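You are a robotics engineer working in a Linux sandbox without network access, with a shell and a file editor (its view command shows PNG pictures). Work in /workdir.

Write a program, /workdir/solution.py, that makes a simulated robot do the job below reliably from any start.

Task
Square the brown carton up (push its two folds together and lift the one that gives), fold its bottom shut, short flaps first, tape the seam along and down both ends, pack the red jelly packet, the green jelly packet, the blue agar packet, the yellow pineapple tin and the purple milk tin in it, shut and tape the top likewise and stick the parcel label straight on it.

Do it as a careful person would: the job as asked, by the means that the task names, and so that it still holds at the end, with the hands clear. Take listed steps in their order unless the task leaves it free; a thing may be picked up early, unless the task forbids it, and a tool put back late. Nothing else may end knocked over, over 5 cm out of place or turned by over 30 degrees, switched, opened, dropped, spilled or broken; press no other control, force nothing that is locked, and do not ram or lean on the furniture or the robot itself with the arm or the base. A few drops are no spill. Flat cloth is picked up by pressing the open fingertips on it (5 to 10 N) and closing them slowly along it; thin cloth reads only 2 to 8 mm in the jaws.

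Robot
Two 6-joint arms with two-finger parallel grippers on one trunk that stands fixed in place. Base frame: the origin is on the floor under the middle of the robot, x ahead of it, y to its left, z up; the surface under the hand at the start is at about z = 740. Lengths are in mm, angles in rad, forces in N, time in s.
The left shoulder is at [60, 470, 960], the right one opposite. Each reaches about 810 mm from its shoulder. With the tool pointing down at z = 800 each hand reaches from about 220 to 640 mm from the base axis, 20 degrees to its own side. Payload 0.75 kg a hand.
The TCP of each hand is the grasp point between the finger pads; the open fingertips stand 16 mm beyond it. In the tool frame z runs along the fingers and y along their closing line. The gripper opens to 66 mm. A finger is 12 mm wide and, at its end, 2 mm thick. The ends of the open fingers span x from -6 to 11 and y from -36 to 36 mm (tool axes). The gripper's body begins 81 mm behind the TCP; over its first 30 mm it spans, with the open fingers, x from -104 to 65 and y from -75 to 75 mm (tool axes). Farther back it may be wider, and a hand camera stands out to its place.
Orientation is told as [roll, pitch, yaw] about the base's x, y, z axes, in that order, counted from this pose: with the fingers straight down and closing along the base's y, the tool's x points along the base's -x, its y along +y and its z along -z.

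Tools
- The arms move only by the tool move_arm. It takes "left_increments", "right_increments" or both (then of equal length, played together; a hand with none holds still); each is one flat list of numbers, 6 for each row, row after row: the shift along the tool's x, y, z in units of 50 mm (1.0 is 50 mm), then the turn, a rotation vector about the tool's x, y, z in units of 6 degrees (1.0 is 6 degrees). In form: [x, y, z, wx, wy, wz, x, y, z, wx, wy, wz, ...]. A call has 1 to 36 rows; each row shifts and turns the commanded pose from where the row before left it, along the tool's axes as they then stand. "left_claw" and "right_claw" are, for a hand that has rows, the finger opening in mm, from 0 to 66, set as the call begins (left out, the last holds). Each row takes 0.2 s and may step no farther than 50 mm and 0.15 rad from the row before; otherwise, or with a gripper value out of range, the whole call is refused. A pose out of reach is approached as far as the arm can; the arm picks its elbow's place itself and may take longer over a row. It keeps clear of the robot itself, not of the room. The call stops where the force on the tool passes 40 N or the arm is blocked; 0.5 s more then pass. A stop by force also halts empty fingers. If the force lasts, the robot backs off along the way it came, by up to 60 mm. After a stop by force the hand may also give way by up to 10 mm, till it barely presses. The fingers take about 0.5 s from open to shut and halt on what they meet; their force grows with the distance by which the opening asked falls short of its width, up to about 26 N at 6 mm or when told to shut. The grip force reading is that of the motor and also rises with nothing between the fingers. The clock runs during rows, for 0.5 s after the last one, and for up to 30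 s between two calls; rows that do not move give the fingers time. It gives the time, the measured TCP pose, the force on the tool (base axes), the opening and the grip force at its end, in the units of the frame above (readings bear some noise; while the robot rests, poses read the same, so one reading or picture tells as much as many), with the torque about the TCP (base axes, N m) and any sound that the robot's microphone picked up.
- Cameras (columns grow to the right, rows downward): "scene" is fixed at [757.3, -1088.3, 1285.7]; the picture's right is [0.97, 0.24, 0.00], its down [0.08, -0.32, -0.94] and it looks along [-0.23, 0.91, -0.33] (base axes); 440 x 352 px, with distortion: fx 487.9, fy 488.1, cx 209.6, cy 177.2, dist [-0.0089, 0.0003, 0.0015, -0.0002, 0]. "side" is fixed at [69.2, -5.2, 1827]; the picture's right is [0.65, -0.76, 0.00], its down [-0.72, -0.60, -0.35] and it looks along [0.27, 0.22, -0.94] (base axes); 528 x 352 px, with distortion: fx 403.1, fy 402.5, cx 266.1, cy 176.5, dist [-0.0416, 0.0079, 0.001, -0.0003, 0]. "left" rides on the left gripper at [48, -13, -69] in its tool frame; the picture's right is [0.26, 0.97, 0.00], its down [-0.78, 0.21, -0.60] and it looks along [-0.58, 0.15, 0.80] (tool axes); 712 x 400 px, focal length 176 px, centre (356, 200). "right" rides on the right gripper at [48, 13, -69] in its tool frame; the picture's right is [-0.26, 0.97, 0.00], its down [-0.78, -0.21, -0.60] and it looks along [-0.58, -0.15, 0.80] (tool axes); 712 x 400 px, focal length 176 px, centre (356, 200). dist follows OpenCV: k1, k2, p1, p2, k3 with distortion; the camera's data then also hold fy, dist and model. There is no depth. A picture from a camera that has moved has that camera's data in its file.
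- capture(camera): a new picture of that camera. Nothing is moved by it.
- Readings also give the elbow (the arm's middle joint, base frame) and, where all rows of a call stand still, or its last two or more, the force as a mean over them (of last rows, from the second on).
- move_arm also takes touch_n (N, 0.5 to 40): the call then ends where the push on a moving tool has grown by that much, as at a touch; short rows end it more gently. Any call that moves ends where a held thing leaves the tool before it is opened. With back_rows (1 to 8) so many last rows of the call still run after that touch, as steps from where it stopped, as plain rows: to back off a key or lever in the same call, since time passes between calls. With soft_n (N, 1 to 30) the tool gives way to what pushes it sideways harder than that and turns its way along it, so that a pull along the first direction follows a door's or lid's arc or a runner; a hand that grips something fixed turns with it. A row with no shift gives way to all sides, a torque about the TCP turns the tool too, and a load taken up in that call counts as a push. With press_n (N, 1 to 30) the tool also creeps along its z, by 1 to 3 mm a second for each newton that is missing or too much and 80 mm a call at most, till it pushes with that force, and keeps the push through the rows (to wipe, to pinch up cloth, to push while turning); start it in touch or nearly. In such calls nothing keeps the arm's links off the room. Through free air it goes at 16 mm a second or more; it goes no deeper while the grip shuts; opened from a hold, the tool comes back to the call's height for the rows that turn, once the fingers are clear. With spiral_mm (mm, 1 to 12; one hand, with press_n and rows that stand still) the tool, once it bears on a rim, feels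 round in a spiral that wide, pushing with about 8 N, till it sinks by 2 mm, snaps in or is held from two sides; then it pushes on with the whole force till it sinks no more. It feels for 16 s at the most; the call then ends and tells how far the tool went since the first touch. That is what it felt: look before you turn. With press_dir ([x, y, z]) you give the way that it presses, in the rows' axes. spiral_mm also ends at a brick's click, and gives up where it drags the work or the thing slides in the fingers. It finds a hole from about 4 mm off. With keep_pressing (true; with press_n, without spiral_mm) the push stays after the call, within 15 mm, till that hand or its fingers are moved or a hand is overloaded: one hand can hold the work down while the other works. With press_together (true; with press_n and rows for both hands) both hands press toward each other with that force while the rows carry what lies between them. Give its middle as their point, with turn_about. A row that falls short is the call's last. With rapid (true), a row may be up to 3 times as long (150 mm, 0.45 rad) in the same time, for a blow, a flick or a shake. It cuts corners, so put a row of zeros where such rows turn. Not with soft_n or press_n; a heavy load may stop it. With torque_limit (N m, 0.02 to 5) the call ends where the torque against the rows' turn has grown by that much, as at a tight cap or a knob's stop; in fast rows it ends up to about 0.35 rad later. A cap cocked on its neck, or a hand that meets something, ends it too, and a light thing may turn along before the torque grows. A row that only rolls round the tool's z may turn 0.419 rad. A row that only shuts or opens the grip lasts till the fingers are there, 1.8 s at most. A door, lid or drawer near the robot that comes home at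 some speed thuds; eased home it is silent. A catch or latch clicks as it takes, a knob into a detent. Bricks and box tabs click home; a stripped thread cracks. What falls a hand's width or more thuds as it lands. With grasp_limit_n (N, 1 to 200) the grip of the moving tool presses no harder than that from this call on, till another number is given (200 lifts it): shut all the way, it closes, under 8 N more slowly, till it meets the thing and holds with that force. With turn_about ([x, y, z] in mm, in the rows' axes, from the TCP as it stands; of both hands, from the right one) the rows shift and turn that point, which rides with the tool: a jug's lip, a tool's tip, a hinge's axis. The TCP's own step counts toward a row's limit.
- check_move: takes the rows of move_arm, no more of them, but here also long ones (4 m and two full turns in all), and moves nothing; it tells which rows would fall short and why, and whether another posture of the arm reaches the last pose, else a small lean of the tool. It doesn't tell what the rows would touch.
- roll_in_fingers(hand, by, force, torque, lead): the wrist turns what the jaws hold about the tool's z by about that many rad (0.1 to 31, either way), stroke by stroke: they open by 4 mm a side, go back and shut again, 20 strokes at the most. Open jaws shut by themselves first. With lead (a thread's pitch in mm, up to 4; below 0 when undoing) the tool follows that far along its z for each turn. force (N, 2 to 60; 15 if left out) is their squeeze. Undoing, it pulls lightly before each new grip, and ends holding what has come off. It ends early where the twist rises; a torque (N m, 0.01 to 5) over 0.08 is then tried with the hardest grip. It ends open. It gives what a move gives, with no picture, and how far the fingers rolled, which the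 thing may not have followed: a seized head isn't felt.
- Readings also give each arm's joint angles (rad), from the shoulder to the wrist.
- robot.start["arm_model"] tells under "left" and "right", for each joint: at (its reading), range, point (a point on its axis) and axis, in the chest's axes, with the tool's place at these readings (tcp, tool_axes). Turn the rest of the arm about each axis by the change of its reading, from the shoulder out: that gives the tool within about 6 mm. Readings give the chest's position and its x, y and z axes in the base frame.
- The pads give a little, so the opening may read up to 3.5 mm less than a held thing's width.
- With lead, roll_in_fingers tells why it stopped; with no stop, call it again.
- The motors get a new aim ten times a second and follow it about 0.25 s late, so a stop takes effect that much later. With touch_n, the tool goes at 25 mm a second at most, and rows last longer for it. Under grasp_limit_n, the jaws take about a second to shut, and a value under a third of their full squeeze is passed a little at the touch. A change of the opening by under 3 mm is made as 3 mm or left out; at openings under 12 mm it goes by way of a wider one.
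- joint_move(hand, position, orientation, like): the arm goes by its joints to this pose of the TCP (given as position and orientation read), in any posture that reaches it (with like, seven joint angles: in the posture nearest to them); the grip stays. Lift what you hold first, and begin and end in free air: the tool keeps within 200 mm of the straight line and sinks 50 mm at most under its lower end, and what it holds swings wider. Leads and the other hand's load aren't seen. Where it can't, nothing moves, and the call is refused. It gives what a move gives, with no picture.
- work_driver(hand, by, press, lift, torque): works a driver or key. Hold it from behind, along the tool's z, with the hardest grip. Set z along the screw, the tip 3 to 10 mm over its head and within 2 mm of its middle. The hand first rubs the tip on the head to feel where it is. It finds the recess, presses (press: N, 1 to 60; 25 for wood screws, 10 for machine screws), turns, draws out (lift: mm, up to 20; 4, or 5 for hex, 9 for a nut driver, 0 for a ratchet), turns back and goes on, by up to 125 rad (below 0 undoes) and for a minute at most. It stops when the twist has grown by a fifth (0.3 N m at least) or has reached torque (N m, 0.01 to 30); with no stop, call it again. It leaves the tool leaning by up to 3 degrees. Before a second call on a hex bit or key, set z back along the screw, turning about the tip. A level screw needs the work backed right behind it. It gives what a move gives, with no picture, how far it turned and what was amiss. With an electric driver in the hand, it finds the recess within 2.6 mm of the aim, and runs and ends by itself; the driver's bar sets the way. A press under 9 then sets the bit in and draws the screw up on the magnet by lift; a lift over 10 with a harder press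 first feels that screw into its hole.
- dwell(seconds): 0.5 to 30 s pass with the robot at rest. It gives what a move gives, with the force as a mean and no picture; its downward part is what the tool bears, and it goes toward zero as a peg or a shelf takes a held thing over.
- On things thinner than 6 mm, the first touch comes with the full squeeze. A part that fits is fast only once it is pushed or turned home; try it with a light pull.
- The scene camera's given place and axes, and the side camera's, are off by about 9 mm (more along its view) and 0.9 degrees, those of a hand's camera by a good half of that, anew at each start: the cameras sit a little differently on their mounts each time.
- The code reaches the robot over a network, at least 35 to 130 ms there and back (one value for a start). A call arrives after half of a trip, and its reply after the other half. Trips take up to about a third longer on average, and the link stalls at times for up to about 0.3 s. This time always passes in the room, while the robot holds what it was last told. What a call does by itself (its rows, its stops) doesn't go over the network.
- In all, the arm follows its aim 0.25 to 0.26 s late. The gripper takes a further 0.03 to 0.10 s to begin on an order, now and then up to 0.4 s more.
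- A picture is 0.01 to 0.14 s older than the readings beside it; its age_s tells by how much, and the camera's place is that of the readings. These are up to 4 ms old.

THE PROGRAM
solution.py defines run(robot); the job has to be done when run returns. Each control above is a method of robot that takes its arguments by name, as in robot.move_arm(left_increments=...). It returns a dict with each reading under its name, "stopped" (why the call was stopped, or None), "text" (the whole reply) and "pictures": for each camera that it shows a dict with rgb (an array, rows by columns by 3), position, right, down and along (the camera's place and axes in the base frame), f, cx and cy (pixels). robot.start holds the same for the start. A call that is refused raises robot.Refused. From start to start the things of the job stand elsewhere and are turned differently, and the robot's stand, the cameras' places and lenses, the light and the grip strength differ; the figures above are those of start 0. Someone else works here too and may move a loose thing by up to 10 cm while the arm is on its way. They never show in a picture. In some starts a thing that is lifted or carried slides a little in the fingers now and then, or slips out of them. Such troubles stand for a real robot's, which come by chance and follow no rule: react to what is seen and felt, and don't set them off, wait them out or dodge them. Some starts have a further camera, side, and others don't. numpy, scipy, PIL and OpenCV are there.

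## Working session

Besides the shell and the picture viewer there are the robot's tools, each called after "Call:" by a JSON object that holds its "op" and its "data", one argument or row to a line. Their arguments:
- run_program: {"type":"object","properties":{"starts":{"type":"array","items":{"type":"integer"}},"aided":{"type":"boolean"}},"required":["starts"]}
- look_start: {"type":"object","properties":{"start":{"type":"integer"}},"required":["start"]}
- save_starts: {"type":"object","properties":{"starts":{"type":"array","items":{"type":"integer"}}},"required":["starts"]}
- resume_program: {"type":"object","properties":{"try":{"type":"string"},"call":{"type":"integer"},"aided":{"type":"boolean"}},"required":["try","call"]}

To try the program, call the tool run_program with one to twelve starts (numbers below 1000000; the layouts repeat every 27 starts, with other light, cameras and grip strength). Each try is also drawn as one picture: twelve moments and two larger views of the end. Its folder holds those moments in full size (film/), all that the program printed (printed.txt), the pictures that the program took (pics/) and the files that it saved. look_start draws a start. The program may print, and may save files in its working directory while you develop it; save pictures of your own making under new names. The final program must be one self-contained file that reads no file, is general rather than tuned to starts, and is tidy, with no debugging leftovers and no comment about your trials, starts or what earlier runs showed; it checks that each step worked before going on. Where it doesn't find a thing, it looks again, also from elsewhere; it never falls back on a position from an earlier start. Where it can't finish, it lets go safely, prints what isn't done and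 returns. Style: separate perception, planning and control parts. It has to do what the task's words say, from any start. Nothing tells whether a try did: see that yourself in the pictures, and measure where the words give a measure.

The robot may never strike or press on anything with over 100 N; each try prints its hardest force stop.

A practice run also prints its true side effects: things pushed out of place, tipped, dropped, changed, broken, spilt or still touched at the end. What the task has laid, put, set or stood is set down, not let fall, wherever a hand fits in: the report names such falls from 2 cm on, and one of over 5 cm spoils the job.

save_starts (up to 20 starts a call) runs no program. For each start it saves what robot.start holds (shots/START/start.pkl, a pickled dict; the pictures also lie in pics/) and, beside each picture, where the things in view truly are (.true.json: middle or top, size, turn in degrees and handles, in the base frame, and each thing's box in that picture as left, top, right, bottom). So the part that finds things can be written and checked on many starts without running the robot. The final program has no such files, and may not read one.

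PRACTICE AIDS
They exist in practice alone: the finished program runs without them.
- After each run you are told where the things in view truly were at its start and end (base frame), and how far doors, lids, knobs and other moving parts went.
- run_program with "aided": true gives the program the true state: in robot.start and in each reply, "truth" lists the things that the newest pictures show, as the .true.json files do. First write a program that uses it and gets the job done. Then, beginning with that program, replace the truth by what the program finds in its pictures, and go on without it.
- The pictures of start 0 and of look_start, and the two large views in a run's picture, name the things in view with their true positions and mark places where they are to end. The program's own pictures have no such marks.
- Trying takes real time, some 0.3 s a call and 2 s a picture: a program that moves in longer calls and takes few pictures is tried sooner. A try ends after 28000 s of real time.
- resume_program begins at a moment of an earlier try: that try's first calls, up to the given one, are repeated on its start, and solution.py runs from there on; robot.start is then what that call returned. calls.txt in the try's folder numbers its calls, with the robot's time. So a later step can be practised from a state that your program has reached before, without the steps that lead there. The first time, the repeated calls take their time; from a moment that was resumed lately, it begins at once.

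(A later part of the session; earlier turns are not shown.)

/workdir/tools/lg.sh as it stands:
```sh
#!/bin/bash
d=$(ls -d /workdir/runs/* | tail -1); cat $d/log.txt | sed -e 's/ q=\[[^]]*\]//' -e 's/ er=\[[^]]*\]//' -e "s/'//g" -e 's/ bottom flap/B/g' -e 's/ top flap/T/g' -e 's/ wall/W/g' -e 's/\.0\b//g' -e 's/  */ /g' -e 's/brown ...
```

```bash
cd /workdir && cat prog/1_see.py
```

```text
# ======================================================================================
# Perception
# ======================================================================================

# ---- Cameras -------------------------------------------------------------------------

FINGERS_OPEN = ([(0, 116), (130, 130), (305, 136), (322, 160), (190, 400), (0, 400)],
                [(404, 168), (430, 166), (520, 220), (640, 236), (712, 280), (712, 400), (450, 400)])
FINGERS_ANY = ([(0, 116), (130, 130), (330, 136), (712, 190), (712, 400), (0, 400)],)
CALIBRATION_SPREAD = np.r_[[0.6 * DEG] * 3, [2 * DEG] * 3, [4.0] * 3, [0.35 * DEG] * 3]
VIEW_SPREAD = np.r_[[0.4] * 3, [0.08 * DEG] * 3]


class Calibration:
    """Per hand: six joint offsets, the camera's shift and turn on its mount, and its tint."""

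    def __init__(self):
        self.values = {hand: np.zeros(12) for hand in HANDS}
        self.tint = {hand: np.zeros(2) for hand in HANDS}
        self.light = dict.fromkeys(HANDS, 180.0)

    def joints(self, hand):
        return self.values[hand][:6]


class View:
    """One picture of a hand camera, with the joint readings that go with it."""

    def __init__(self, hand, q, gap, picture, calibration):
        self.hand, self.q, self.calibration = hand, q, calibration
        self.rgb = np.asarray(picture['rgb'], np.float32)
        self.f, self.centre = picture['f'], vec(picture['cx'], picture['cy']) - 0.5
        read = forward(hand, q)
        axes = np.column_stack([picture['right'], picture['down'], picture['along']])
        self.mount_p = read.R.T @ (vec(*picture['position']) - read.p)
        self.mount_R = read.R.T @ Rotation.from_matrix(axes).as_matrix()
        self.free = np.ones(self.rgb.shape[:2], np.uint8)
        for outline in FINGERS_OPEN if gap > 63 else FINGERS_ANY:
            cv2.fillPoly(self.free, [np.array(outline, np.int32)], 0)
        if hand == 'right':
            self.free = self.free[:, ::-1].copy()
        smooth = cv2.GaussianBlur(self.rgb, (0, 0), 0.8) + 3
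        self.bright = smooth.max(2)
        self.chroma = np.log(smooth[..., :2] / smooth[..., 1:])
        self.maps = {}
        self.place()

    def place(self):
        values = self.calibration.values[self.hand]
        self.tool = forward(self.hand, self.q + values[:6])
        self.p = self.tool.p + self.tool.R @ (self.mount_p + values[6:9])
        self.R = self.tool.R @ turn(values[9:]) @ self.mount_R

    def twist_by_calibration(self):
        return np.hstack([self.tool.jacobian(self.p), np.kron(np.eye(2), self.tool.R)])

    def project(self, points):
        """Pixels of points; what lies behind the camera lands far outside the picture."""
        seen = (points - self.p) @ self.R
        depth = seen[..., 2:]
        return np.where(depth > 10, self.centre + self.f * seen[..., :2] / np.maximum(depth, 10), -1e4)

    def rays(self, pixels):
        return np.c_[(pixels - self.centre) / self.f, np.ones(len(pixels))] @ self.R.T

    def shows(self, pixels):
        height, width = self.free.shape
        column, row = np.rint(np.clip(pixels, -1, 9999)).astype(int).T
        inside = (column > 0) & (row > 0) & (column < width - 1) & (row < height - 1)
        return (inside & (self.free[row * inside, column * inside] > 0)).T

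    def colour(self, kind):
        """For each pixel, from 0 to 1, how much it looks like this kind of surface."""
        if kind not in self.maps:
            a, b = np.moveaxis(self.chroma - self.calibration.tint[self.hand].astype(np.float32), 2, 0)
            value = COLOURS[kind](a, b, self.bright / self.calibration.light[self.hand]).astype(np.float32)
            if kind in PRINTED:
                value = cv2.morphologyEx(value, cv2.MORPH_CLOSE, np.ones((5, 5), np.uint8))
            self.maps[kind] = value
        return self.maps[kind]

    def sample(self, image, pixels):
        return map_coordinates(image, [pixels[..., 1], pixels[..., 0]], order=1, mode='nearest')

    def colour_at(self, kind, points):
        """The colour's values at points, and which of them are in view."""
        pixels = self.project(points)
        return self.sample(self.colour(kind), pixels), self.shows(pixels)


# ---- Colours: a = log(red / green) and b = log(green / blue), both less the table's ----

def ramp(value, zero, one):
    return np.clip((value - zero) / (one - zero), 0, 1)


def brownness(a, b, light, most):
    along, off = (0.135 * a + 0.2 * b) / 0.0582, np.abs(0.2 * a - 0.135 * b) / 0.241
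    return (ramp(along, 0.15, 0.8) * ramp(along, most + 0.5, most) * ramp(light, 0.1, 0.16)
            * ramp(off - 0.05 * along, 0.08, 0.04))


def hue(direction, width, weak, strong):
    """A colour that lies within width degrees of a direction in the plane of a and b."""
    def likeness(a, b, light):
        along, off = a * cos(direction) + b * sin(direction), b * cos(direction) - a * sin(direction)
        return (ramp(along, weak, strong) * ramp(np.abs(off) - along * np.tan(width * DEG), 0.08, 0.02)
                * ramp(light, 0.05, 0.1))
    return likeness


PRINTED = ('red', 'green', 'blue', 'label')
COLOURS = {
    'gun': hue(-6, 14, 0.15, 0.45),
    'red': hue(-14, 14, 0.15, 0.5),
    'green': hue(142, 22, 0.1, 0.35),
    'blue': hue(240, 16, 0.25, 0.45),
    'yellow': hue(79, 10, 0.2, 0.5),
    'purple': hue(-62, 20, 0.15, 0.35),
    'label': lambda a, b, light: ramp(light, 0.38, 0.6) * ramp(a + b, -0.06, -0.14) * ramp(np.hypot(a, b), 0.4, 0.3),
    'pale': lambda a, b, light: np.log(light + 0.05) - 3 * np.hypot(a + 0.08, b + 0.08),
    'card': lambda a, b, light: brownness(a, b, light, 1.7),
    'taped card': lambda a, b, light: brownness(a, b, light, 6.0),
    'robot': lambda a, b, light: ramp(light, 0.45, 0.35) * ramp(a + b, 0.2, 0.05),
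}


def measure_tint(views):
    """The table's colour and brightness as these views of one camera show it."""
    points = np.array([(x, y, TABLE) for x in range(320, 680, 12) for y in range(-500, 500, 12)], float)
    found = []
    for view in views:
        pixels = view.project(points)
        column, row = pixels[view.shows(pixels)].astype(int).T
        found.append(np.c_[view.chroma[row, column], view.bright[row, column]])
    found = np.concatenate(found)
    found = found[found[:, 2] > 0.6 * np.percentile(found[:, 2], 70)]
    warmth = found[:, 0] + found[:, 1]
    table = found[np.abs(warmth - np.percentile(warmth, 35)) < 0.1]
    return np.median(table[:, :2], axis=0), float(np.median(table[:, 2]))


# ---- Shapes: a model is a list of (prism, axes, place) ---------------------------------

class Prism:
    """A convex outline, counter-clockwise in x and y, drawn out along z.

    One that isn't coloured only hides what lies behind it.
    """

    def __init__(self, outline, low, high, spacing, coloured=True):
        self.coloured = coloured
        outline = np.array(outline, float)
        n = len(outline)
        sides = np.roll(outline, -1, 0) - outline
        outward = np.c_[sides[:, 1], -sides[:, 0], np.zeros(n)] / np.linalg.norm(sides, axis=1)[:, None]
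        self.normals = np.vstack([outward, -Z, Z])
        self.offsets = np.r_[(outward[:, :2] * outline).sum(1), -low, high]
        points, directions, faces = [], [], []
        for i in range(n):
            a, b = outline[i], outline[(i + 1) % n]
            for start, end, pair in ((vec(*a, low), vec(*b, low), (i, n)),
                                     (vec(*a, high), vec(*b, high), (i, n + 1)),
                                     (vec(*a, low), vec(*a, high), (i, (i - 1) % n))):
                count = int(round(np.linalg.norm(end - start) / spacing))
                points += [start + (end - start) * (k + 0.5) / count for k in range(count)]
                directions += [unit(end - start)] * count
                faces += [pair] * count
        self.points, self.directions, self.faces = map(np.array, (points, directions, faces))

    def rim(self, eye):
        """Which edge points lie on the outline as seen from eye."""
        facing = self.normals @ eye > self.offsets
        return (facing[self.faces[:, 0]] != facing[self.faces[:, 1]]) & self.coloured

    def depth(self, eye, rays):
        """How far along each ray it is met; infinite where it isn't."""
        slope = rays @ self.normals.T
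        reach = (self.offsets - self.normals @ eye) / np.where(np.abs(slope) < 1e-9, 1e-9, slope)
        enter = np.where(slope < 0, reach, 0).max(1)
        return np.where(enter < np.where(slope >= 0, reach, np.inf).min(1), enter, np.inf)


def block(xs, ys, zs, spacing=6.0, coloured=True):
    corners = [(xs[0], ys[0]), (xs[1], ys[0]), (xs[1], ys[1]), (xs[0], ys[1])]
    return Prism(corners, *zs, spacing, coloured)


def drum(radius, zs, x=0.0, y=0.0, coloured=True):
    corners = [(x + radius * cos(a), y + radius * sin(a)) for a in range(0, 360, 10)]
    return Prism(corners, *zs, radius * 10 * DEG, coloured)


def standing(shapes, spot, height=0.0):
    return [(shape, about(Z, spot.yaw), spot.at(height=height)) for shape in shapes]


def depth_of(model, eye, rays):
    return np.min([shape.depth((eye - p) @ R, rays @ R) for shape, R, p in model], axis=0)


# The carton: inner length and width, board, flap length, and the hinges' heights over its middle.
LENGTH, WIDTH, BOARD, FLAP = 210.0, 150.0, 3.5, 75.5
LONG_HINGE, SHORT_HINGE = 45.5, 42.0
HALF_LENGTH, HALF_WIDTH = LENGTH / 2 + BOARD, WIDTH / 2 + BOARD
STANDING, SITTING = LONG_HINGE + FLAP, LONG_HINGE + BOARD / 2
WALLS = [block((0, side), (-BOARD, 0), (-hinge, hinge))
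         for side, hinge in ((LENGTH, LONG_HINGE), (WIDTH, SHORT_HINGE))]
FLAPS = [block((4, side - 4), (-BOARD / 2, BOARD / 2), (0, FLAP)) for side in (LENGTH, WIDTH)]


def carton(spot, middle, shear=90.0, flaps=(0, 0, 0, 0)):
    """The carton with its middle so high over the table, or lying on a long wall (None).

    flaps are the upper ones' angles, inward from upright: near, right, far and left.
    """
    across = WIDTH * vec(cos(shear), sin(shear), 0)
    corners = [-X * LENGTH / 2, X * LENGTH / 2, X * LENGTH / 2 + across, -X * LENGTH / 2 + across]
    if middle is None:
        R, p = about(Z, spot.yaw) @ about(X, 90), spot.at(height=BOARD + 1)
    else:
        R = about(Z, spot.yaw)
        p = spot.at(height=middle) - R @ across / 2
    model = []
    for i, (corner, way) in enumerate(zip(corners, (0, shear, 180, 180 + shear))):
        wall, hinge = R @ about(Z, way), (LONG_HINGE, SHORT_HINGE)[i % 2]
        start = p + R @ corner
        model.append((WALLS[i % 2], wall, start))
        model.append((FLAPS[i % 2], wall @ about(X, -flaps[i]), start + wall @ vec(0, -BOARD / 2, hinge)))
        model.append((FLAPS[i % 2], wall @ about(X, -90 if middle == SITTING else 180),
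                      start + wall @ vec(0, -BOARD / 2, -hinge)))
    return model


# The tape gun, in its own axes: x along the handle toward the roller, z along the roll's axle.
GUN_END, GUN_AXIS, ROLLER = 153.0, 29.0, vec(141, -33, 0)
HANDLE = Prism([(10.2, -12), (10.2, 12), (7.5, 15), (-7.5, 15), (-10.2, 12), (-10.2, -12), (-7.5, -15),
                (7.5, -15)], -148.5, -19, 4.0)
GUN_PARTS = [drum(36.5, (25.5, 26), 39, 27), drum(53, (-25, 24), 39, 27, coloured=False),
             block((-40, 100), (-16, 46), (-29, -26), coloured=False)]


def gun(R, p):
    return [(HANDLE, R @ np.column_stack([Y, Z, X]), p)] + [(shape, R, p) for shape in GUN_PARTS]


def lying_gun(spot, flipped):
    """The gun with its roller ahead along the spot's u, or turned end over end."""
    return gun(about(Z, spot.yaw) @ about(Y, 180 * flipped), spot.at(height=GUN_AXIS))


@dataclass(frozen=True)
class Hold:
    """How the gun lies in the fingers: its angle to them, and its middle in the tool's axes."""
    tilt: float
    x: float
    z: float

    @property
    def R(self):
        return about(Y, self.tilt - 90)

    @property
    def roller(self):
        return vec(self.x, 0, self.z) + self.R @ ROLLER

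    def model(self, tool):
        return gun(tool.R @ self.R, tool.p + tool.R @ vec(self.x, 0, self.z))


@dataclass(frozen=True)
class Good:
    """A thing to be packed; a tin has the radius of its lid's coloured middle."""
    name: str
    length: float
    width: float
    height: float
    lid: float = 0.0

    @property
    def kind(self):
        return self.name.split()[0]

    def shapes(self):
        x, y, z = self.length / 2, self.width / 2, self.height
        if self.lid:
            return [drum(self.lid, (z - 0.5, z))]
        return [block((-x, x), (-0.42 * y, y), (z - 0.5, z), 3), block((-x, 0.5 - x), (-y, y), (0, z), 3),
                block((x - 0.5, x), (-y, y), (0, z), 3),
                block((1 - x, x - 1), (1 - y, y - 1), (0, z - 1), coloured=False)]


GOODS = (Good('red jelly packet', 75, 50, 30), Good('green jelly packet', 75, 50, 30),
         Good('blue agar packet', 70, 42, 24), Good('yellow pineapple tin', 52, 52, 36, lid=22.7),
         Good('purple milk tin', 48, 48, 34, lid=21.5))
LABEL_LENGTH, LABEL_WIDTH, FEEDER = 114.0, 76.0, 75.0
LABEL = [block((-LABEL_LENGTH / 2, LABEL_LENGTH / 2), (-LABEL_WIDTH / 2, LABEL_WIDTH / 2), (-0.2, 0), 4)]


# ---- Fitting a model's outline to pictures ---------------------------------------------

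@dataclass
class Outline:
    """Points on a model's outline in one view."""
    part: np.ndarray
    local: np.ndarray
    pixels: np.ndarray
    outward: np.ndarray

    def points(self, model):
        R, p = (np.array([piece[i] for piece in model]) for i in (1, 2))
        return np.einsum('nij,nj->ni', R[self.part], self.local) + p[self.part]


def outline_of(view, model):
    """The outline of a model's coloured parts, as far as it is in view."""
    coloured, others = ([piece for piece in model if piece[0].coloured == flag] for flag in (True, False))
    rims = [shape.rim((view.p - p) @ R) for shape, R, p in model]
    part = np.concatenate([np.full(rim.sum(), i) for i, rim in enumerate(rims)])
    local = np.concatenate([shape.points[rim] for (shape, _, _), rim in zip(model, rims)])
    along = np.concatenate([shape.directions[rim] @ R.T for (shape, R, _), rim in zip(model, rims)])
    points = Outline(part, local, None, None).points(model)
    pixels = view.project(points)
    tangent = view.project(points + along) - pixels
    size = np.linalg.norm(tangent, axis=1)
    keep = np.flatnonzero(view.shows(pixels) & (size > 0.1) & (size < 30))
    normal = tangent[keep, ::-1] * (1, -1) / size[keep, None]
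    ahead, behind = (depth_of(coloured, view.p, view.rays(pixels[keep] + k * normal)) < np.inf
                     for k in (0.7, -0.7))
    normal[ahead] *= -1
    good = (ahead != behind) & (depth_of(coloured, view.p, view.rays(pixels[keep] + 3 * normal)) == np.inf)
    if others:
        good &= depth_of(others, view.p, points[keep] - view.p) > 0.98
    keep = keep[good]
    return Outline(part[keep], local[keep], pixels[keep], normal[good])


def find_edges(view, outline, kind, reach):
    """How far outward of each outline point the colour ends, and how clearly (0 to 1)."""
    offsets = np.arange(-reach - 3, reach + 4)
    line = outline.pixels[:, None] + offsets[:, None] * outline.outward[:, None]
    inside = view.sample(view.colour(kind), line)
    barred = ~view.shows(line)
    if kind != 'label':
        barred |= view.sample(view.colour('robot'), line) > 0.5
    score = (inside[:, :-6] + inside[:, 1:-5] - inside[:, 5:-1] - inside[:, 6:]) / 2
    score += 0.3 * (inside[:, 2:-4] - inside[:, 4:-2])
    score[barred[:, :-6] | barred[:, 6:]] = 0
    best = (score * (1 - 0.4 * np.abs(offsets[3:-3]) / reach)).argmax(1)
    rows = np.arange(len(best))
    near = line[rows[:, None], best[:, None] + np.arange(7)]
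    colours = np.stack([view.sample(view.rgb[..., c], near) for c in range(3)], axis=-1)
    colours = np.concatenate([colours, np.full((len(best), 7, 1), 14.0)], axis=-1)
    pure = colours[:, [0, 6]]
    mix = np.linalg.solve(pure @ pure.transpose(0, 2, 1) + 1e-3 * np.eye(2), pure @ colours.transpose(0, 2, 1))
    share = np.clip(mix[:, 0] / np.maximum(mix.sum(1), 0.05), 0, 1)
    shift = offsets[3:-3][best] - 2.5 + share[:, 1:6].sum(1)
    hidden = barred[:, reach:reach + 7].any(1)
    return shift, ramp(score[rows, best], 0.3, 0.8), hidden


def pixel_gradient(view, points, direction):
    """How the pixel of each point moves along its direction as the point moves."""
    seen = (points - view.p) @ view.R
    depth = seen[:, 2:]
    return (view.f * np.c_[direction, -(direction * seen[:, :2]).sum(1) / depth[:, 0]] / depth) @ view.R.T


@dataclass
class Fit:
    values: np.ndarray
    spread: np.ndarray
    match: float
    count: int

    @property
    def spot(self):
        return Spot(*self.values[:3])


def fit(views, build, start, spread, kind, reaches=(8, 5, 3, 3), calibration=None):
    """Move the values of build(values) till its outline lies on the colour's edges.

    With a calibration, that is fitted too. match is the share of the outline that is found.
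    """
    start, n = np.array(start, float), len(start)
    values = start.copy()
    prior = np.r_[spread, CALIBRATION_SPREAD, CALIBRATION_SPREAD] if calibration else np.array(spread, float)
    for reach in reaches:
        model = build(values)
        nudged = [build(values + 0.05 * e) for e in np.eye(n)]
        systems, seen = [], 0
        for view in views:
            outline = outline_of(view, model)
            if len(outline.part) < 3:
                continue
            shift, clear, hidden = find_edges(view, outline, kind, reach)
            seen += (~hidden | (clear > 0)).sum()
            points = outline.points(model)
            gradient = pixel_gradient(view, points, outline.outward)
            by_camera = -np.c_[gradient, np.cross(points - view.p, gradient)]
            J = np.zeros((len(points), len(prior)))
            for i, other in enumerate(nudged):
                J[:, i] = (gradient * (outline.points(other) - points)).sum(1) / 0.05
            if calibration:
                first = n + 12 * HANDS.index(view.hand)
                J[:, first:first + 12] = by_camera @ view.twist_by_calibration()
            systems.append((J * prior, by_camera * VIEW_SPREAD, shift, clear))
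        gone = np.r_[values - start, *calibration.values.values()] if calibration else values - start
        change, covariance, errors = solve_robustly(systems, gone / prior, max(0.6, reach / 5))
        change *= prior
        values += change[:n]
        if calibration:
            for i, hand in enumerate(HANDS):
                calibration.values[hand] += change[n + 12 * i:n + 12 * i + 12]
            for view in views:
                view.place()
    found = int((errors < 1.5).sum())
    return Fit(values, (np.sqrt(np.diag(covariance)) * prior)[:n], found / max(seen, 1), found)


def solve_robustly(systems, gone, scale):
    """Least squares that lets strays go and lets each camera lie a little off its place."""
    errors = [np.zeros(len(system[2])) for system in systems]
    for width in (8 * scale, 3 * scale, 1.5 * scale, scale, scale):
        H, g, kept = np.eye(len(gone)), -gone, []
        for (J, C, shift, clear), error in zip(systems, errors):
            weight = clear / (1 + (error / width) ** 2) ** 2 / (1.3 * scale) ** 2
            Jw, Cw = J.T * weight, C.T * weight
            own = np.linalg.solve(Cw @ C + np.eye(6), Cw)
            H = H + Jw @ J - Jw @ C @ (own @ J)
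            g = g + Jw @ shift - Jw @ C @ (own @ shift)
            kept.append(own)
        change = np.linalg.solve(H, g)
        errors = [left - C @ (own @ left) for (J, C, shift, _), own in zip(systems, kept)
                  for left in [shift - J @ change]]
    errors = [np.where(system[3] > 0, np.abs(error), 99) for system, error in zip(systems, errors)]
    return change, np.linalg.inv(H), np.concatenate(errors + [[]])


# ---- Finding things --------------------------------------------------------------------

CELL, SEARCH_RADIUS = 2.0, 160.0


def plan_of(views, kind, height, near=None):
    """The colour on a level plane, from -0.5 to 0.5, and 0 where no view shows it."""
    reach = SEARCH_RADIUS + 180
    xs, ys = ((200, 760), (-760, 760)) if near is None else ((c - reach, c + reach) for c in (near.x, near.y))
    x, y = np.meshgrid(np.arange(*xs, CELL), np.arange(*ys, CELL))
    points = np.stack([x, y, np.full_like(x, TABLE + height)], -1)
    total, weights = np.zeros((2, *x.shape))
    for view in views:
        value, shown = view.colour_at(kind, points)
        weight = shown * max(view.p[2] - TABLE - height, 1) ** 1.5 / np.linalg.norm(points - view.p, axis=-1) ** 2.5
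        total += (value - 0.5) * weight
        weights += weight
    return points, (total / np.maximum(weights, 1e-12)).astype(np.float32)


def footprint(model):
    """A model at the origin, seen from above, as a pattern: plus inside, minus around it."""
    coloured = [piece for piece in model if piece[0].coloured]
    size = max(np.linalg.norm((shape.points @ R.T + p)[:, :2], axis=1).max() for shape, R, p in coloured)
    steps = CELL * np.arange(-(size // CELL) - 8, size // CELL + 9)
    x, y = np.meshgrid(steps, steps)
    rays = np.c_[x.ravel(), y.ravel(), np.full(x.size, -1e5)]
    inside = (depth_of(coloured, Z * (TABLE + 1e5), rays) < np.inf).reshape(x.shape).astype(np.uint8)
    around = cv2.dilate(inside, cv2.getStructuringElement(cv2.MORPH_ELLIPSE, (15, 15))) - inside
    return (inside / inside.sum() - around / around.sum()).astype(np.float32)


def likely_spots(views, build, kind, height, near=None, yaws=range(-180, 180, 10), avoid=None):
    """Where the model's footprint fits the colour best: up to three spots, the likeliest first."""
    points, plan = plan_of(views, kind, height, near)
    pattern = footprint(build(Spot(0, 0, 0)))
    middle = (len(pattern) // 2,) * 2
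    scores = np.array([cv2.filter2D(plan, -1, cv2.warpAffine(pattern, cv2.getRotationMatrix2D(middle, -yaw, 1),
                                                             pattern.shape), borderType=cv2.BORDER_CONSTANT)
                       for yaw in yaws])
    best = scores.max(0)

    def within(spot, radius):
        return np.hypot(points[..., 0] - spot.x, points[..., 1] - spot.y) < radius
    if near:
        best[~within(near, SEARCH_RADIUS)] = 0
    if avoid:
        best[within(avoid, 170)] = 0
    spots, least = [], max(0.15, 0.6 * best.max())
    while len(spots) < 3 and best.max() > least:
        cell = np.unravel_index(best.argmax(), best.shape)
        spots.append(Spot(*points[cell][:2], yaws[scores[:, cell[0], cell[1]].argmax()]))
        best[within(spots[-1], 30)] = 0
    return spots


def best_fit(views, build, guesses, spread, kind, reaches=(12, 8, 5, 3, 3), least=0.6):
    """The best of the fits that begin at these guesses, or None where none is convincing."""
    fits = [fit(views, build, guess, spread, kind, reaches) for guess in guesses]
    fits = [f for f in fits if f.match >= least and f.count >= 20 and f.spread[:2].max() < 4]
    return max(fits, key=lambda f: f.match * f.count ** 0.2, default=None)


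@dataclass(frozen=True)
class Sought:
    """A thing on the table: its model at a spot, its colour and the height of its top."""
    name: str
    build: Callable
    kind: str
    height: float
    yaws: range = range(-90, 90, 6)

    def guess(self, views, near=None, avoid=None):
        return likely_spots(views, self.build, self.kind, self.height, near, self.yaws, avoid)

    def find(self, views, near):
        found = best_fit(views, lambda v: self.build(Spot(*v)), map(astuple, self.guess(views, near)),
                         (10, 10, 10), self.kind, (7, 5, 3, 3))
        return found and found.spot


def sought_gun(flipped):
    return Sought('tape gun', lambda spot: lying_gun(spot, flipped), 'gun', GUN_AXIS + 15)


def sought_good(good, floor=0.0):
    shapes = good.shapes()
    return Sought(good.name, lambda spot: standing(shapes, spot, floor), good.kind, floor + good.height,
                  range(1) if good.lid else range(-180, 0, 10))


SOUGHT_LABEL = Sought('label', lambda spot: standing(LABEL, spot, FEEDER), 'label', FEEDER, range(-60, 60, 6))
SOUGHT_CARTON = Sought('carton', lambda spot: carton(spot, None, 2.0), 'card', 8, range(-180, 0, 6))


def find_good(views, good, near):
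    """A packet's colour leaves out a pale stripe, which may run along either side."""
    sought = sought_good(good)
    spot = sought.find(views, near)
    if spot is None or good.lid:
        return spot
    turned = spot.shifted(v=0.29 * good.width, yaw=180)

    def paleness(s):
        stripe = np.array([s.at(u, v * good.width, good.height) for u in range(-28, 29, 4) for v in (-0.42, -0.3)])
        return sum(np.median(view.colour_at('pale', stripe)[0]) for view in views)
    if paleness(turned) > paleness(spot):
        spot = fit(views, lambda v: sought.build(Spot(*v)), astuple(turned), (5, 5, 5), good.kind, (4, 3, 3)).spot
    return replace(spot, yaw=wrap(spot.yaw, -90, 180))


def find_gun(views, near, flipped):
    """The gun's spot and whether it lies flipped: unflipped, it shows its coloured hub."""
    for state in (False, True):
        spot = sought_gun(state).find(views, near.shifted(u=168 * (flipped - state)))
        if spot and (state or coloured_at(views, 'gun', spot.at(39, 27, GUN_AXIS + 26), 22) > 0.6):
            return spot, state
    return None


def coloured_at(views, kind, point, radius):
    """What share of a level ring round a point has the colour."""
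    ring = np.array([point + radius * vec(cos(a), sin(a), 0) for a in range(0, 360, 20)])
    values = np.concatenate([value[shown] for value, shown in (view.colour_at(kind, ring) for view in views)])
    return (values > 0.5).mean() if len(values) else 0.0


def calibrate(views, calibration):
    """Fit the arms' and the cameras' errors, and the flat carton's place, to the survey."""
    for hand in HANDS:
        calibration.tint[hand], calibration.light[hand] = measure_tint([v for v in views if v.hand == hand])
    spots = SOUGHT_CARTON.guess(views)
    if not spots:
        raise Trouble('the carton is not in sight')
    return fit(views, lambda v: SOUGHT_CARTON.build(Spot(*v)), astuple(spots[0]), (30, 30, 10),
               'card', (30, 24, 16, 10, 6, 4, 3, 3), calibration=calibration)


def find_lying(views, near, shear):
    """The carton on a long wall: values are that wall's spot and the shear."""
    guesses = [(*astuple(near), guess) for guess in (shear, 80, 55, 25)]
    guesses += [(*astuple(spot), 2) for spot in SOUGHT_CARTON.guess(views, near)[:1]]
    return best_fit(views, lambda v: carton(Spot(*v[:3]), None, v[3]), guesses, (20, 20, 10, 15), 'card',
                    (24, 16, 10, 6, 4, 3), 0.7)


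def find_box(views, guess, middle, flaps=(0, 0, 0, 0), kind='card', least=0.6):
    """The opened carton near a guess: values are its spot, its shear and its upper flaps' angles."""
    def build(v):
        return carton(Spot(*v[:3]), middle, v[3], v[4:])

    def search(spots):
        return best_fit(views, build, [(*astuple(spot), 90, *flaps) for spot in spots],
                        (20, 20, 10, 8, *[12] * 4), kind, (24, 16, 10, 6, 4, 3), least)
    return search([guess]) or search([guess.shifted(55 * cos(a), 55 * sin(a)) for a in range(0, 360, 60)])
```

```bash
cd /workdir && cat dev/go.sh dev/lg.sh dev/harness.py dev/build.sh dev/dry.py dev/dryjob.py dev/lib.py
```

```text
#!/bin/bash
# go.sh "last stage or list" "peek stages" [experiment file]: resumes by itself from the matching saved state
cd /workdir
cat > /tmp/go.py <<Q
PEEK = set('$2'.split()); WATCH = '$WATCH'.split()
ALL = 'survey park_gun square stand_up fold_bottom tape1 turn_box fill fold_top tape2 return_gun stick_label'.split()
STAGES = '$1'.split()
if len(STAGES) == 1 and STAGES[0] in ALL: STAGES = ALL[:ALL.index(STAGES[0]) + 1]
def variant():
    n = int(open('/tmp/variant').read()); open('/tmp/variant', 'w').write(str(n + 1)); log('variant', n); return n
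$([ -n "$3" ] && cat $3)
def run(robot): develop(robot, STAGES)
Q
echo ${V:-0} > /tmp/variant
dev/build.sh dev/harness.py /tmp/go.py
#!/bin/bash
# lg.sh run [start] [stage pattern]
for d in /workdir/runs/$(printf %03d $1)_start${2:-*}; do echo "== ${d##*/}"; awk -v p="${3:-.}" '/^#/{on=($2~p)} on||/^TROUBLE/' $d/log.txt | sed -E 's/^(#[0-9]+) [a-z_0-9]+ /\1 /; s/ +$//' | cut -c1-${W:-175}; done

# ---------------------------------------------------------------- development harness
import os, pickle, glob, time, builtins
np.set_printoptions(precision=1, suppress=True, linewidth=220)
def log(*a):
    if os.getcwd().startswith('/workdir/runs'):
        with open('log.txt', 'a') as f: builtins.print(*a, file=f)
    else: builtins.print(*a)
class Spy:
    def __init__(s, robot, n=0):
        s.r = robot; s.start = robot.start; s.n = n; s.Refused = robot.Refused; s.last = robot.start
        s.truth = {t['name']: t for t in robot.start.get('truth', [])}; s.seen = dict(s.truth); s.tag = ''; s.pic = 0
    def __getattr__(s, name):
        def call(**k):
            r = getattr(s.r, name)(**k); s.n += 1
            if name == 'capture':
                s.seen = {t['name']: t for t in r.get('truth', [])}; s.truth.update(s.seen)
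                c = k['camera']; p = r['pictures'][c]
                with open('views.pkl', 'ab') as f:
                    pickle.dump(dict(n=s.n, cam=c, tag=s.tag, seen=s.seen, reply={a: b for a, b in s.last.items() if a not in ('pictures', 'truth', 'text', 'arm_model')}, pic={a: b for a, b in p.items() if a != 'rgb'}), f)
            else: s.last = r
            return r
        return call
_move = Arms.move
def _logged(s, ways, *a, **k):
    err = None
    try: _move(s, ways, *a, **k)
    except Stopped as e: err = e
    r = s.reply; out = []
    for h in ways:
        P = s.pose(h); w = ways[h][-1] if isinstance(ways[h], list) else ways[h]
        out.append(f"{h[0]} {np.round(P.p).astype(int)} e{np.round(P.p - w.p).astype(int)} F{np.round(r[h + '_force']).astype(int)} g{r[h + '_finger_gap']:.0f}/{r[h + '_finger_force']:.0f}")
    log(f"#{s.robot.n} {s.robot.tag}", ' | '.join(out).replace('[ ', '[').replace('  ', ' ').replace('  ', ' '), r.get('heard') or '', 'STOP ' + str(err)[:110] if err else '')
    if err: raise err
Arms.move = _logged
def fmt(x):
    if isinstance(x, Spot): return '(%.0f,%.0f,%.0f)' % astuple(x)
    if isinstance(x, Fit): return f'{np.round(x.values).astype(int)} m{x.match:.2f} n{x.count} s{x.spread[:3].max():.1f}'
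    return str(x)
_bf = best_fit
def best_fit(views, build, guesses, spread, kind, *a, **k):
    f = _bf(views, build, guesses, spread, kind, *a, **k); log('   fit', kind, fmt(f)); return f
WATCH = None
def carton_truth(T):
    t = T.get('brown carton') or dict(centre='', yaw=0, tilt='')
    g = lambda n: '%.0f' % T[n]['now'] if n in T else '?'
    return f"{t['centre']} y{t['yaw']:.0f} t{t['tilt']} sh {g('brown carton right wall')} " + ' '.join(e[0] + ':' + ','.join(g(f'brown carton {w} {e} flap') for w in ('front', 'right', 'back', 'left')) for e in ('bottom', 'top'))
def peek(R, cam='scene'):
    R.capture(camera=cam); T = R.seen
    log('      T', carton_truth(T) if 'gun' not in R.tag else '', *[f"{n}{t['centre']} y{t['yaw']} t{t['tilt']}" for n, t in T.items() if WATCH and any(w in n for w in WATCH) and 'centre' in t and 'yaw' in t])
PEEK = set()
_mv = Arms.move
def _peeking(s, *a, **k):
    try: _mv(s, *a, **k)
    finally:
        if s.robot.tag in PEEK: peek(s.robot)
Arms.move = _peeking
def fingerprint(r): return np.r_[r['time'], r['left_position'], r['right_position']]
def develop(robot, stages, resume=None):
    R = Spy(robot); job = Job(R)
    if robot.start['time'] > 0:
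        best = None
        for f in sorted(glob.glob('/workdir/runs/*/after_*.pkl'))[-400:]:
            st = pickle.load(open(f, 'rb'))
            if 'print' in st: d = np.abs(st['print'] - fingerprint(robot.start)).sum()
            else:
                try: d = 0.3 + abs(float(open(os.path.dirname(f) + '/calls.txt').readlines()[st['n'] - 1].split()[1]) - robot.start['time'])
                except Exception: continue
            if best is None or d < best[0]: best = (d, f, st)
        d, f, state = best; done = f.split('after_')[1][:-4]; log('RESUMED', f[14:], round(d, 2))
        if d > 2: print('NO MATCH', d); return
        if done in stages: stages = stages[stages.index(done) + 1:]
        R.n = state['n']; job.calibration.__dict__.update(state['cal'])
        for k, v in state['job'].items(): setattr(job, k, thaw(v))
        for h in HANDS:
            a = job.arms.arm[h]; a.command, q, push, a.drag, load = state['arm'][h]; a.goal = Row(q, push); a.load = Load(*load)
    for name in stages:
        R.tag = name
        try: getattr(job, name.rstrip('12'))()
        except Trouble as e:
            log('TROUBLE', name, repr(e)); print('TROUBLE', name, repr(e)); peek(R); return job
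        log('DONE', name, R.n, carton_truth(R.truth)); print(name, R.n, end='; ')
        pickle.dump(dict(n=R.n, print=fingerprint(R.last), cal=job.calibration.__dict__, job={k: freeze(v) for k, v in job.__dict__.items() if k not in ('arms', 'calibration')},
                         arm={h: (a.command, a.goal.q, a.goal.push, a.drag, astuple(a.load)) for h, a in job.arms.arm.items()}), open(f'after_{name}.pkl', 'wb'))
    return job
def freeze(v):
    if isinstance(v, Box): return ('Box', (freeze(v.spot), v.middle))
    if isinstance(v, (Spot, Good, Hold)): return (type(v).__name__, astuple(v))
    if isinstance(v, dict): return ('dict', [(freeze(a), freeze(b)) for a, b in v.items()])
    return ('raw', v)
def thaw(v):
    if v[0] == 'Box': return Box(thaw(v[1][0]), v[1][1])
    return v[1] if v[0] == 'raw' else {thaw(a): thaw(b) for a, b in v[1]} if v[0] == 'dict' else globals()[v[0]](*v[1])
#!/bin/bash
cd /workdir; cat prog/[0-9]_*.py "$@" > solution.py; python3 -m py_compile solution.py && wc -l solution.py
"""Plays the job on a perfect robot with nominal perception, for reach and clearance."""
exec(open('/workdir/dev/lib.py').read())
def layout(s):
    T={}
    for f in glob.glob(f'/workdir/shots/{s}/pics/*.true.json'):
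        d=json.load(open(f)); d=d if isinstance(d,list) else d.get('things',d)
        for t in d: T[t['name']]=t
    S=lambda t,dy=0:Spot(*t['centre'][:2],t['yaw']+dy)
    tin=S(T['purple milk tin']); y0=min(range(-365,-160,50),key=lambda y:abs(y-130-tin.y))
    return dict(goods={g:replace(S(T[g.name]),yaw=0) if g.lid else S(T[g.name]) for g in GOODS},label=S(T['parcel label'],90),
        gun=Spot(510 if tin.x>415 else 460,y0,10).shifted(v=-17),carton=S(T['brown carton']) if 'brown carton' in T else Spot(460,y0+335,-90))
class DryArms(Arms):
    def __init__(s,cal):
        s.arm={h:Arm(h,cal) for h in HANDS}; s.trace=[]; s.tag=''; s.sounds=[]; s.claw=dict.fromkeys(HANDS,66); s.calls=0
        for h in HANDS: s.arm[h].goal=Row(REST*(MIRROR if h=='left' else 1),ZERO)
    def pose(s,h): return forward(h,s.arm[h].goal.q)
    def gap(s,h): return s.claw[h]
    def view(s,h): s.calls+=1
    def wait(s,t): pass
    def move(s,ways,step=25.,spin=6.,hold=0,claw=None,grip=None):
        if claw is not None: s.claw.update(claw if isinstance(claw,dict) else dict.fromkeys(ways,claw))
        s.calls+=1; f=sys._getframe(); ln=[]
        while f: ln+=[f.f_lineno]*('4_job' in f.f_code.co_filename); f=f.f_back
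        for row in plan_rows({h:s.arm[h].goal for h in ways},ways,step,spin):
            for h in ways: s.arm[h].goal=row[h]
            s.trace.append((s.tag,ln,{h:s.arm[h].goal.q for h in HANDS},dict(s.claw)))
exec(open('/workdir/dev/dryjob.py').read())
def hull(g):
    f=[(x,y*(g/2+t),z) for x in(-6,6) for y in(-1,1) for z,t in((16,2),(0,8),(-20,20),(-40,28))]
    return np.array(f+[(x,y,z) for x in(-30,0,30) for y in(-75,0,75) for z in(-81,-110)]+[(-104,y,z) for y in(-30,30) for z in(-85,-130)]+[(65,y,z) for y in(-30,30) for z in(-62,-110)]+[(x,y,z) for x in(-35,35) for y in(-35,35) for z in(-160,-220)],float)
def clear(job,L):
    out={}
    for tag,n,q,claw in job.arms.trace:
        P={h:forward(h,q[h]) for h in HANDS}; H={h:hull(claw[h])@P[h].R.T+P[h].p for h in HANDS}
        def note(k,v):
            if v<out.get((tag,k),(1e9,))[0]: out[tag,k]=(v,n)
        note('hands',np.linalg.norm(H['left'][:,None]-H['right'],axis=2).min()-10)
        for h in HANDS:
            note(h[0]+' reach',590-np.linalg.norm(P[h].pivots[3]-SHOULDER[h]))
            def boxd(S,half,top): d=np.abs((H[h]-S.at())@about(Z,S.yaw)-[0,0,top/2])-[*half,top/2]; return (np.linalg.norm(np.maximum(d,0),axis=1)+np.minimum(d.max(1),0)).min()
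            if 'label' not in tag: note(h[0]+' feeder',boxd(L['label'].shifted(u=12),(72,60),76))
            if tag in BEFORE:
                for g,S in L['goods'].items(): note(h[0]+' '+g.kind,boxd(S,(g.length/2,g.width/2),g.height))
            note(h[0]+' leaflet',(668+(H[h][:,2]-740)*.36-H[h][:,0])[H[h][:,2]<1015].min(initial=999))
            note(h[0]+' platform',boxd(Spot(100,0,0),(100,600),120))
    return out
if __name__=='__main__':
    worst={}
    for s in range(27):
        L=layout(s); job=DryJob(L)
        for name in sys.argv[1].split():
            job.arms.tag=name
            try: getattr(job,name.rstrip('12'))()
            except Trouble as e:
                import traceback; fr=[f for f in traceback.extract_tb(e.__traceback__) if '4_job' in f.filename]
                print(s,name,e,[f.lineno for f in fr]); break
        for k,(v,n) in clear(job,L).items():
            if v<worst.get(k,(1e9,))[0]: worst[k]=(v,s,n)
    for k,v in worst.items():
        if v[0]<15: print(k,'%.0f layout %d line %s'%v)
    print('calls',job.arms.calls,'rows',len(job.arms.trace))
BEFORE='park_gun bring_carton square stand_up fold_bottom tape_bottom turn_box splay'.split()
def find_box(views,guess,middle,flaps=(0,0,0,0),*a,**k): return Fit(np.r_[astuple(guess),90,flaps],ZERO,1,99)
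def find_lying(views,near,shear): return Fit(np.r_[astuple(near),shear],ZERO,1,99)
def find_gun(views,near,flipped): return near,flipped
Sought.find=lambda s,views,near:near
def best_fit(views,build,guesses,*a,**k): return Fit(np.array(list(guesses)[0],float),ZERO,1,99)
class DryJob(Job):
    def __init__(s,L):
        globals()['Arms']=lambda r,c:DryArms(c); Job.__init__(s,None); s.__dict__.update(L); s.goods=dict(s.goods)
    def holds_gun(s): return True
    def span(s): return 360 if np.linalg.norm(s.arms.arm['left'].goal.push)<16 else 300
    def look(s,ways,height=0):
        try: return Job.look(s,ways,height)
        except Unreachable as e: print('   look:',s.arms.tag,e); raise
def find_good(views,good,near): return near
BEFORE.append('tape1')
DryArms.gap=lambda s,h: s.fake
DryArms.fake=8
_pack=Job.pack
def pack(s,g): s.arms.fake=g.width; _pack(s,g)
Job.pack=pack
log=lambda *a:None
import sys,glob,json,pickle,time
for f in sorted(glob.glob('/workdir/prog/[0-9]_*.py')): exec(compile(open(f).read(),f,'exec'))
np.set_printoptions(precision=2,suppress=True,linewidth=220)
sys.path.insert(0,'/workdir/tools')
from mont import mont
def rdir(r,s='*'): return sorted(glob.glob(f'/workdir/runs/{r:03d}_start{s}'))[0]
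def records(d):
    f=open(d+'/views.pkl','rb'); out=[]
    while True:
        try: out.append(pickle.load(f))
        except EOFError: break
    for cam in ('left','right','scene','side'):
        rs=[r for r in out if r['cam']==cam]; fs=sorted(glob.glob(f'{d}/pics/*_{cam}.png'),key=lambda f:int(f.split('/')[-1].split('_')[0]))
        for r,f in zip(rs[::-1],fs[::-1]): r['file']=f
    return out
def rgb(r): return cv2.imread(r['file'])[:,:,::-1].copy()
def mkview(r,cal):
    h=r['cam']; v=View(h,read_joints(r['reply'],h),r['reply'][h+'_finger_gap'],dict(r['pic'],rgb=rgb(r)),cal); v.rec=r; return v
def alltruth(recs):
    T={}
    for r in recs[::-1]: T.update(r['seen'])
    return T
def draw(view,model,kind=None,k=2,reach=3,crop=None):
    im=cv2.resize(view.rgb[:,:,::-1].astype(np.uint8),None,fx=k,fy=k,interpolation=cv2.INTER_CUBIC)
    o=outline_of(view,model)
    cl=find_edges(view,o,kind,reach) if kind and len(o.part) else None
    for i,u in enumerate(o.pixels):
        c=(255,0,0) if cl is None or cl[2][i] else (0,255,0) if cl[1][i]>0 and abs(cl[0][i])<1.5 else (0,0,255)
        cv2.circle(im,tuple(np.rint((u+.5)*k*16-8).astype(int).tolist()),14,c,-1,cv2.LINE_AA,4)
    return im[:250*k] if crop is None else im[crop[1]*k:crop[3]*k,crop[0]*k:crop[2]*k]
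SETS=[(74,7)]+[(75,s) for s in (42,56,64,72,48,79)]
```

```bash
cd /workdir && dev/lg.sh 96 100 'fill' | tail -60; dev/lg.sh 96 106 'fold_top'; dev/lg.sh 96 112 'fold_top'
```

```text
== 096_start100
#169 l [348 63 935] e[0 2 -3] F[-4 10 -2] g4/0 | r [455 -63 936] e[0 0 -1] F[-2 -3 2] g4/0
#170 l [301 120 862] e[3 0 3] F[2 -3 5] g4/0 | r [499 -113 859] e[-6 10 0] F[-1 3 5] g3/0
#171 l [304 115 961] e[0 1 0] F[0 -1 -4] g4/0 | r [500 -115 962] e[0 1 1] F[2 0 -4] g4/0
#172 l [443 45 941] e[2 1 2] F[1 -1 3] g4/0 | r [364 -39 938] e[0 1 -2] F[7 7 -1] g4/0
#173 l [494 82 866] e[-7 -13 5] F[-4 -1 6] g3/0 | r [306 -90 862] e[1 0 1] F[1 1 6] g3/0
#174 l [495 91 965] e[1 1 2] F[0 0 -5] g4/0 | r [312 -84 963] e[1 0 0] F[0 0 -5] g4/0
#175 l [369 119 1004] e[0 0 0] F[6 -6 0] g66/0 | r [369 -114 1004] e[1 1 0] F[-7 -4 -2] g66/0
   fit card [409  11 -50  92 -40 -39 -36 -36] m0.91 n272 s0.4
#178 r [421 -378 1063] e[2 0 -2] F[6 1 0] g66/0
#179 l [334 362 845] e[0 0 1] F[1 0 3] g66/0
   fit red [332 321 -85] m0.93 n103 s0.5
#181 l [332 322 813] e[0 1 -1] F[0 0 3] g66/0
#182 l [331 322 769] e[-1 1 0] F[1 0 3] g66/0
#183 l [331 321 768] e[-1 1 -1] F[0 0 4] g50/9
#184 l [469 -18 835] e[1 0 0] F[2 -3 2] g50/9
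#185 l [468 -18 787] e[1 1 2] F[-1 0 4] g50/9
#186 l [467 -17 784] e[0 1 -1] F[-4 6 4] g56/0
#187 l [468 -19 933] e[1 -1 3] F[1 0 -4] g56/0
#189 r [420 -380 1064] e[0 -1 -1] F[2 0 0] g66/0
#190 l [411 337 844] e[-1 1 0] F[2 0 4] g66/0
   fit green [411 296 -93] m0.91 n96 s0.5
#192 l [411 296 815] e[0 0 1] F[-6 1 2] g66/0
#193 l [414 294 803] e[3 -2 34] F[-5 3 6] g64/0  STOP stopped in row 4 (left hand): the force on the tool passed its limit at 55 N (the readings are from after the
#194 l [413 294 803] e[-1 -1 0] F[0 2 3] g65/0 | r [420 -380 1064] e[0 0 0] F[0 -1 1] g66/0
#195 l [412 294 999] e[-2 0 -1] F[1 -1 -5] g66/0 | r [420 -380 1064] e[0 0 0] F[-1 0 1] g66/0
#198 l [412 337 844] e[-1 1 0] F[1 0 3] g66/0
   fit green [412 296 -93] m0.90 n95 s0.5
#200 l [408 296 812] e[-3 1 -2] F[-5 2 2] g66/0
#201 l [411 294 800] e[-1 -2 31] F[-4 1 6] g63/0  STOP stopped in row 4 (left hand): the force on the tool passed its limit at 58 N (the readings are from after the
#202 l [410 295 800] e[-1 1 0] F[1 0 0] g65/0 | r [420 -380 1064] e[0 0 0] F[0 0 0] g66/0
#203 l [408 295 999] e[-3 1 -1] F[1 0 -4] g66/0 | r [420 -380 1064] e[0 0 0] F[1 0 0] g66/0
#206 l [413 336 843] e[-1 1 -1] F[2 0 3] g66/0
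   fit green [411 296 -93] m0.91 n95 s0.5
#208 l [408 297 810] e[-4 1 -4] F[-6 2 3] g66/0
#209 l [411 295 800] e[0 -1 31] F[-5 2 6] g63/0  STOP stopped in row 4 (left hand): the force on the tool passed its limit at 59 N (the readings are from after the
#210 l [409 296 799] e[-2 1 -1] F[0 2 2] g65/0 | r [420 -380 1064] e[0 0 0] F[-1 0 0] g66/0
#211 l [409 295 998] e[-2 1 -2] F[1 0 -5] g66/0 | r [421 -380 1065] e[1 0 1] F[-1 -1 0] g66/0
TROUBLE fill Trouble('the green jelly packet cannot be packed')
      T [470.0, 67.0, 787.0] y-50 t90 sh ? b:90,?,?,90 t:-37,-39,?,-37
== 096_start106
#253 l [370 128 1003] e[1 0 -1] F[2 -1 2] g66/0 | r [369 -106 1003] e[0 0 -1] F[6 6 1] g66/0
   fit card [400  17 -50  92 -41 -41 -37 -37] m0.93 n276 s0.4
#256 l [276 175 958] e[0 0 -2] F[7 -3 -1] g4/0 | r [525 -144 960] e[1 -2 1] F[-7 -2 0] g4/0
#257 l [276 176 858] e[0 0 -1] F[3 0 2] g4/0 | r [525 -144 859] e[0 -2 0] F[0 0 2] g4/0
#258 l [360 76 828] e[1 -2 2] F[2 -2 8] g4/0 | r [438 -41 828] e[-4 3 1] F[-3 -1 7] g4/0
#259 l [357 78 841] e[-1 -1 1] F[6 -5 -3] g4/0 | r [452 -56 913] e[0 1 2] F[1 2 -5] g4/0
#260 r [381 -25 880] e[0 0 0] F[0 1 3] g66/0
#261 r [373 -11 839] e[4 -1 3] F[0 -2 5] g66/0
#262 l [526 135 865] e[0 0 -1] F[-8 3 3] g4/0
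#263 l [414 40 850] e[-2 -2 0] F[0 0 21] g4/0
#264 r [363 -28 846] e[ 75 89 -100] F[-5 -6 1] g66/0  STOP stopped in row 6 (right hand): the force on the tool passed its limit at 40 N (the readings are from after the
TROUBLE fold_top Stopped('stopped in row 6 (right hand): the force on the tool passed its limit at 40 N (the readings are from after the stop); the commanded pose is now the m
      T [461.0, 65.0, 787.0] y-50 t90 sh ? b:90,?,90,? t:90,91,-42,90
== 096_start112
#232 l [370 129 1003] e[-1 1 -1] F[0 0 2] g66/0 | r [370 -106 1002] e[-1 0 -2] F[7 7 1] g66/0
   fit card [404  17 -52  92 -40 -40 -37 -37] m0.94 n287 s0.4
#235 l [286 183 959] e[0 2 -1] F[6 -4 -1] g3/0 | r [526 -149 960] e[3 -2 1] F[-10 -4 -1] g4/0
#236 l [286 182 858] e[0 1 -1] F[2 0 2] g3/0 | r [523 -148 859] e[1 -2 1] F[2 0 2] g4/0
#237 l [364 79 829] e[0 -1 3] F[4 -2 10] g3/0 | r [443 -44 829] e[-1 2 2] F[-2 0 10] g4/0
#238 l [361 81 842] e[-2 0 2] F[4 -3 -3] g3/0 | r [455 -58 909] e[1 0 -1] F[1 1 -5] g4/0
#239 r [384 -25 879] e[1 -2 -2] F[2 1 3] g66/0
#240 r [378 -10 839] e[7 -2 2] F[1 0 5] g66/0
#241 l [532 131 866] e[-2 1 0] F[-8 4 2] g3/0
#242 l [425 48 852] e[5 6 2] F[3 2 22] g3/0
#243 r [288 -112 945] e[2 -1 -1] F[5 5 -1] g66/0
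#244 r [276 -98 864] e[2 -2 -2] F[1 0 3] g45/0
#245 r [387 -9 853] e[0 -2 3] F[-10 -11 17] g6/2
#247 l [433 90 940] e[0 1 -1] F[8 -6 -2] g3/0 | r [377 -55 940] e[1 0 -1] F[7 6 -2] g5/0
#248 l [364 136 996] e[-2 2 -1] F[5 -4 -1] g66/0 | r [368 -103 994] e[2 -3 -2] F[4 4 -3] g66/0
   fit card [404  18 -52  93  52  87  52  87] m0.99 n363 s0.5
DONE fold_top 250 [460.0, 71.0, 787.0] y-51 t90 sh 87 b:90,90,90,90 t:53,89,52,89
```

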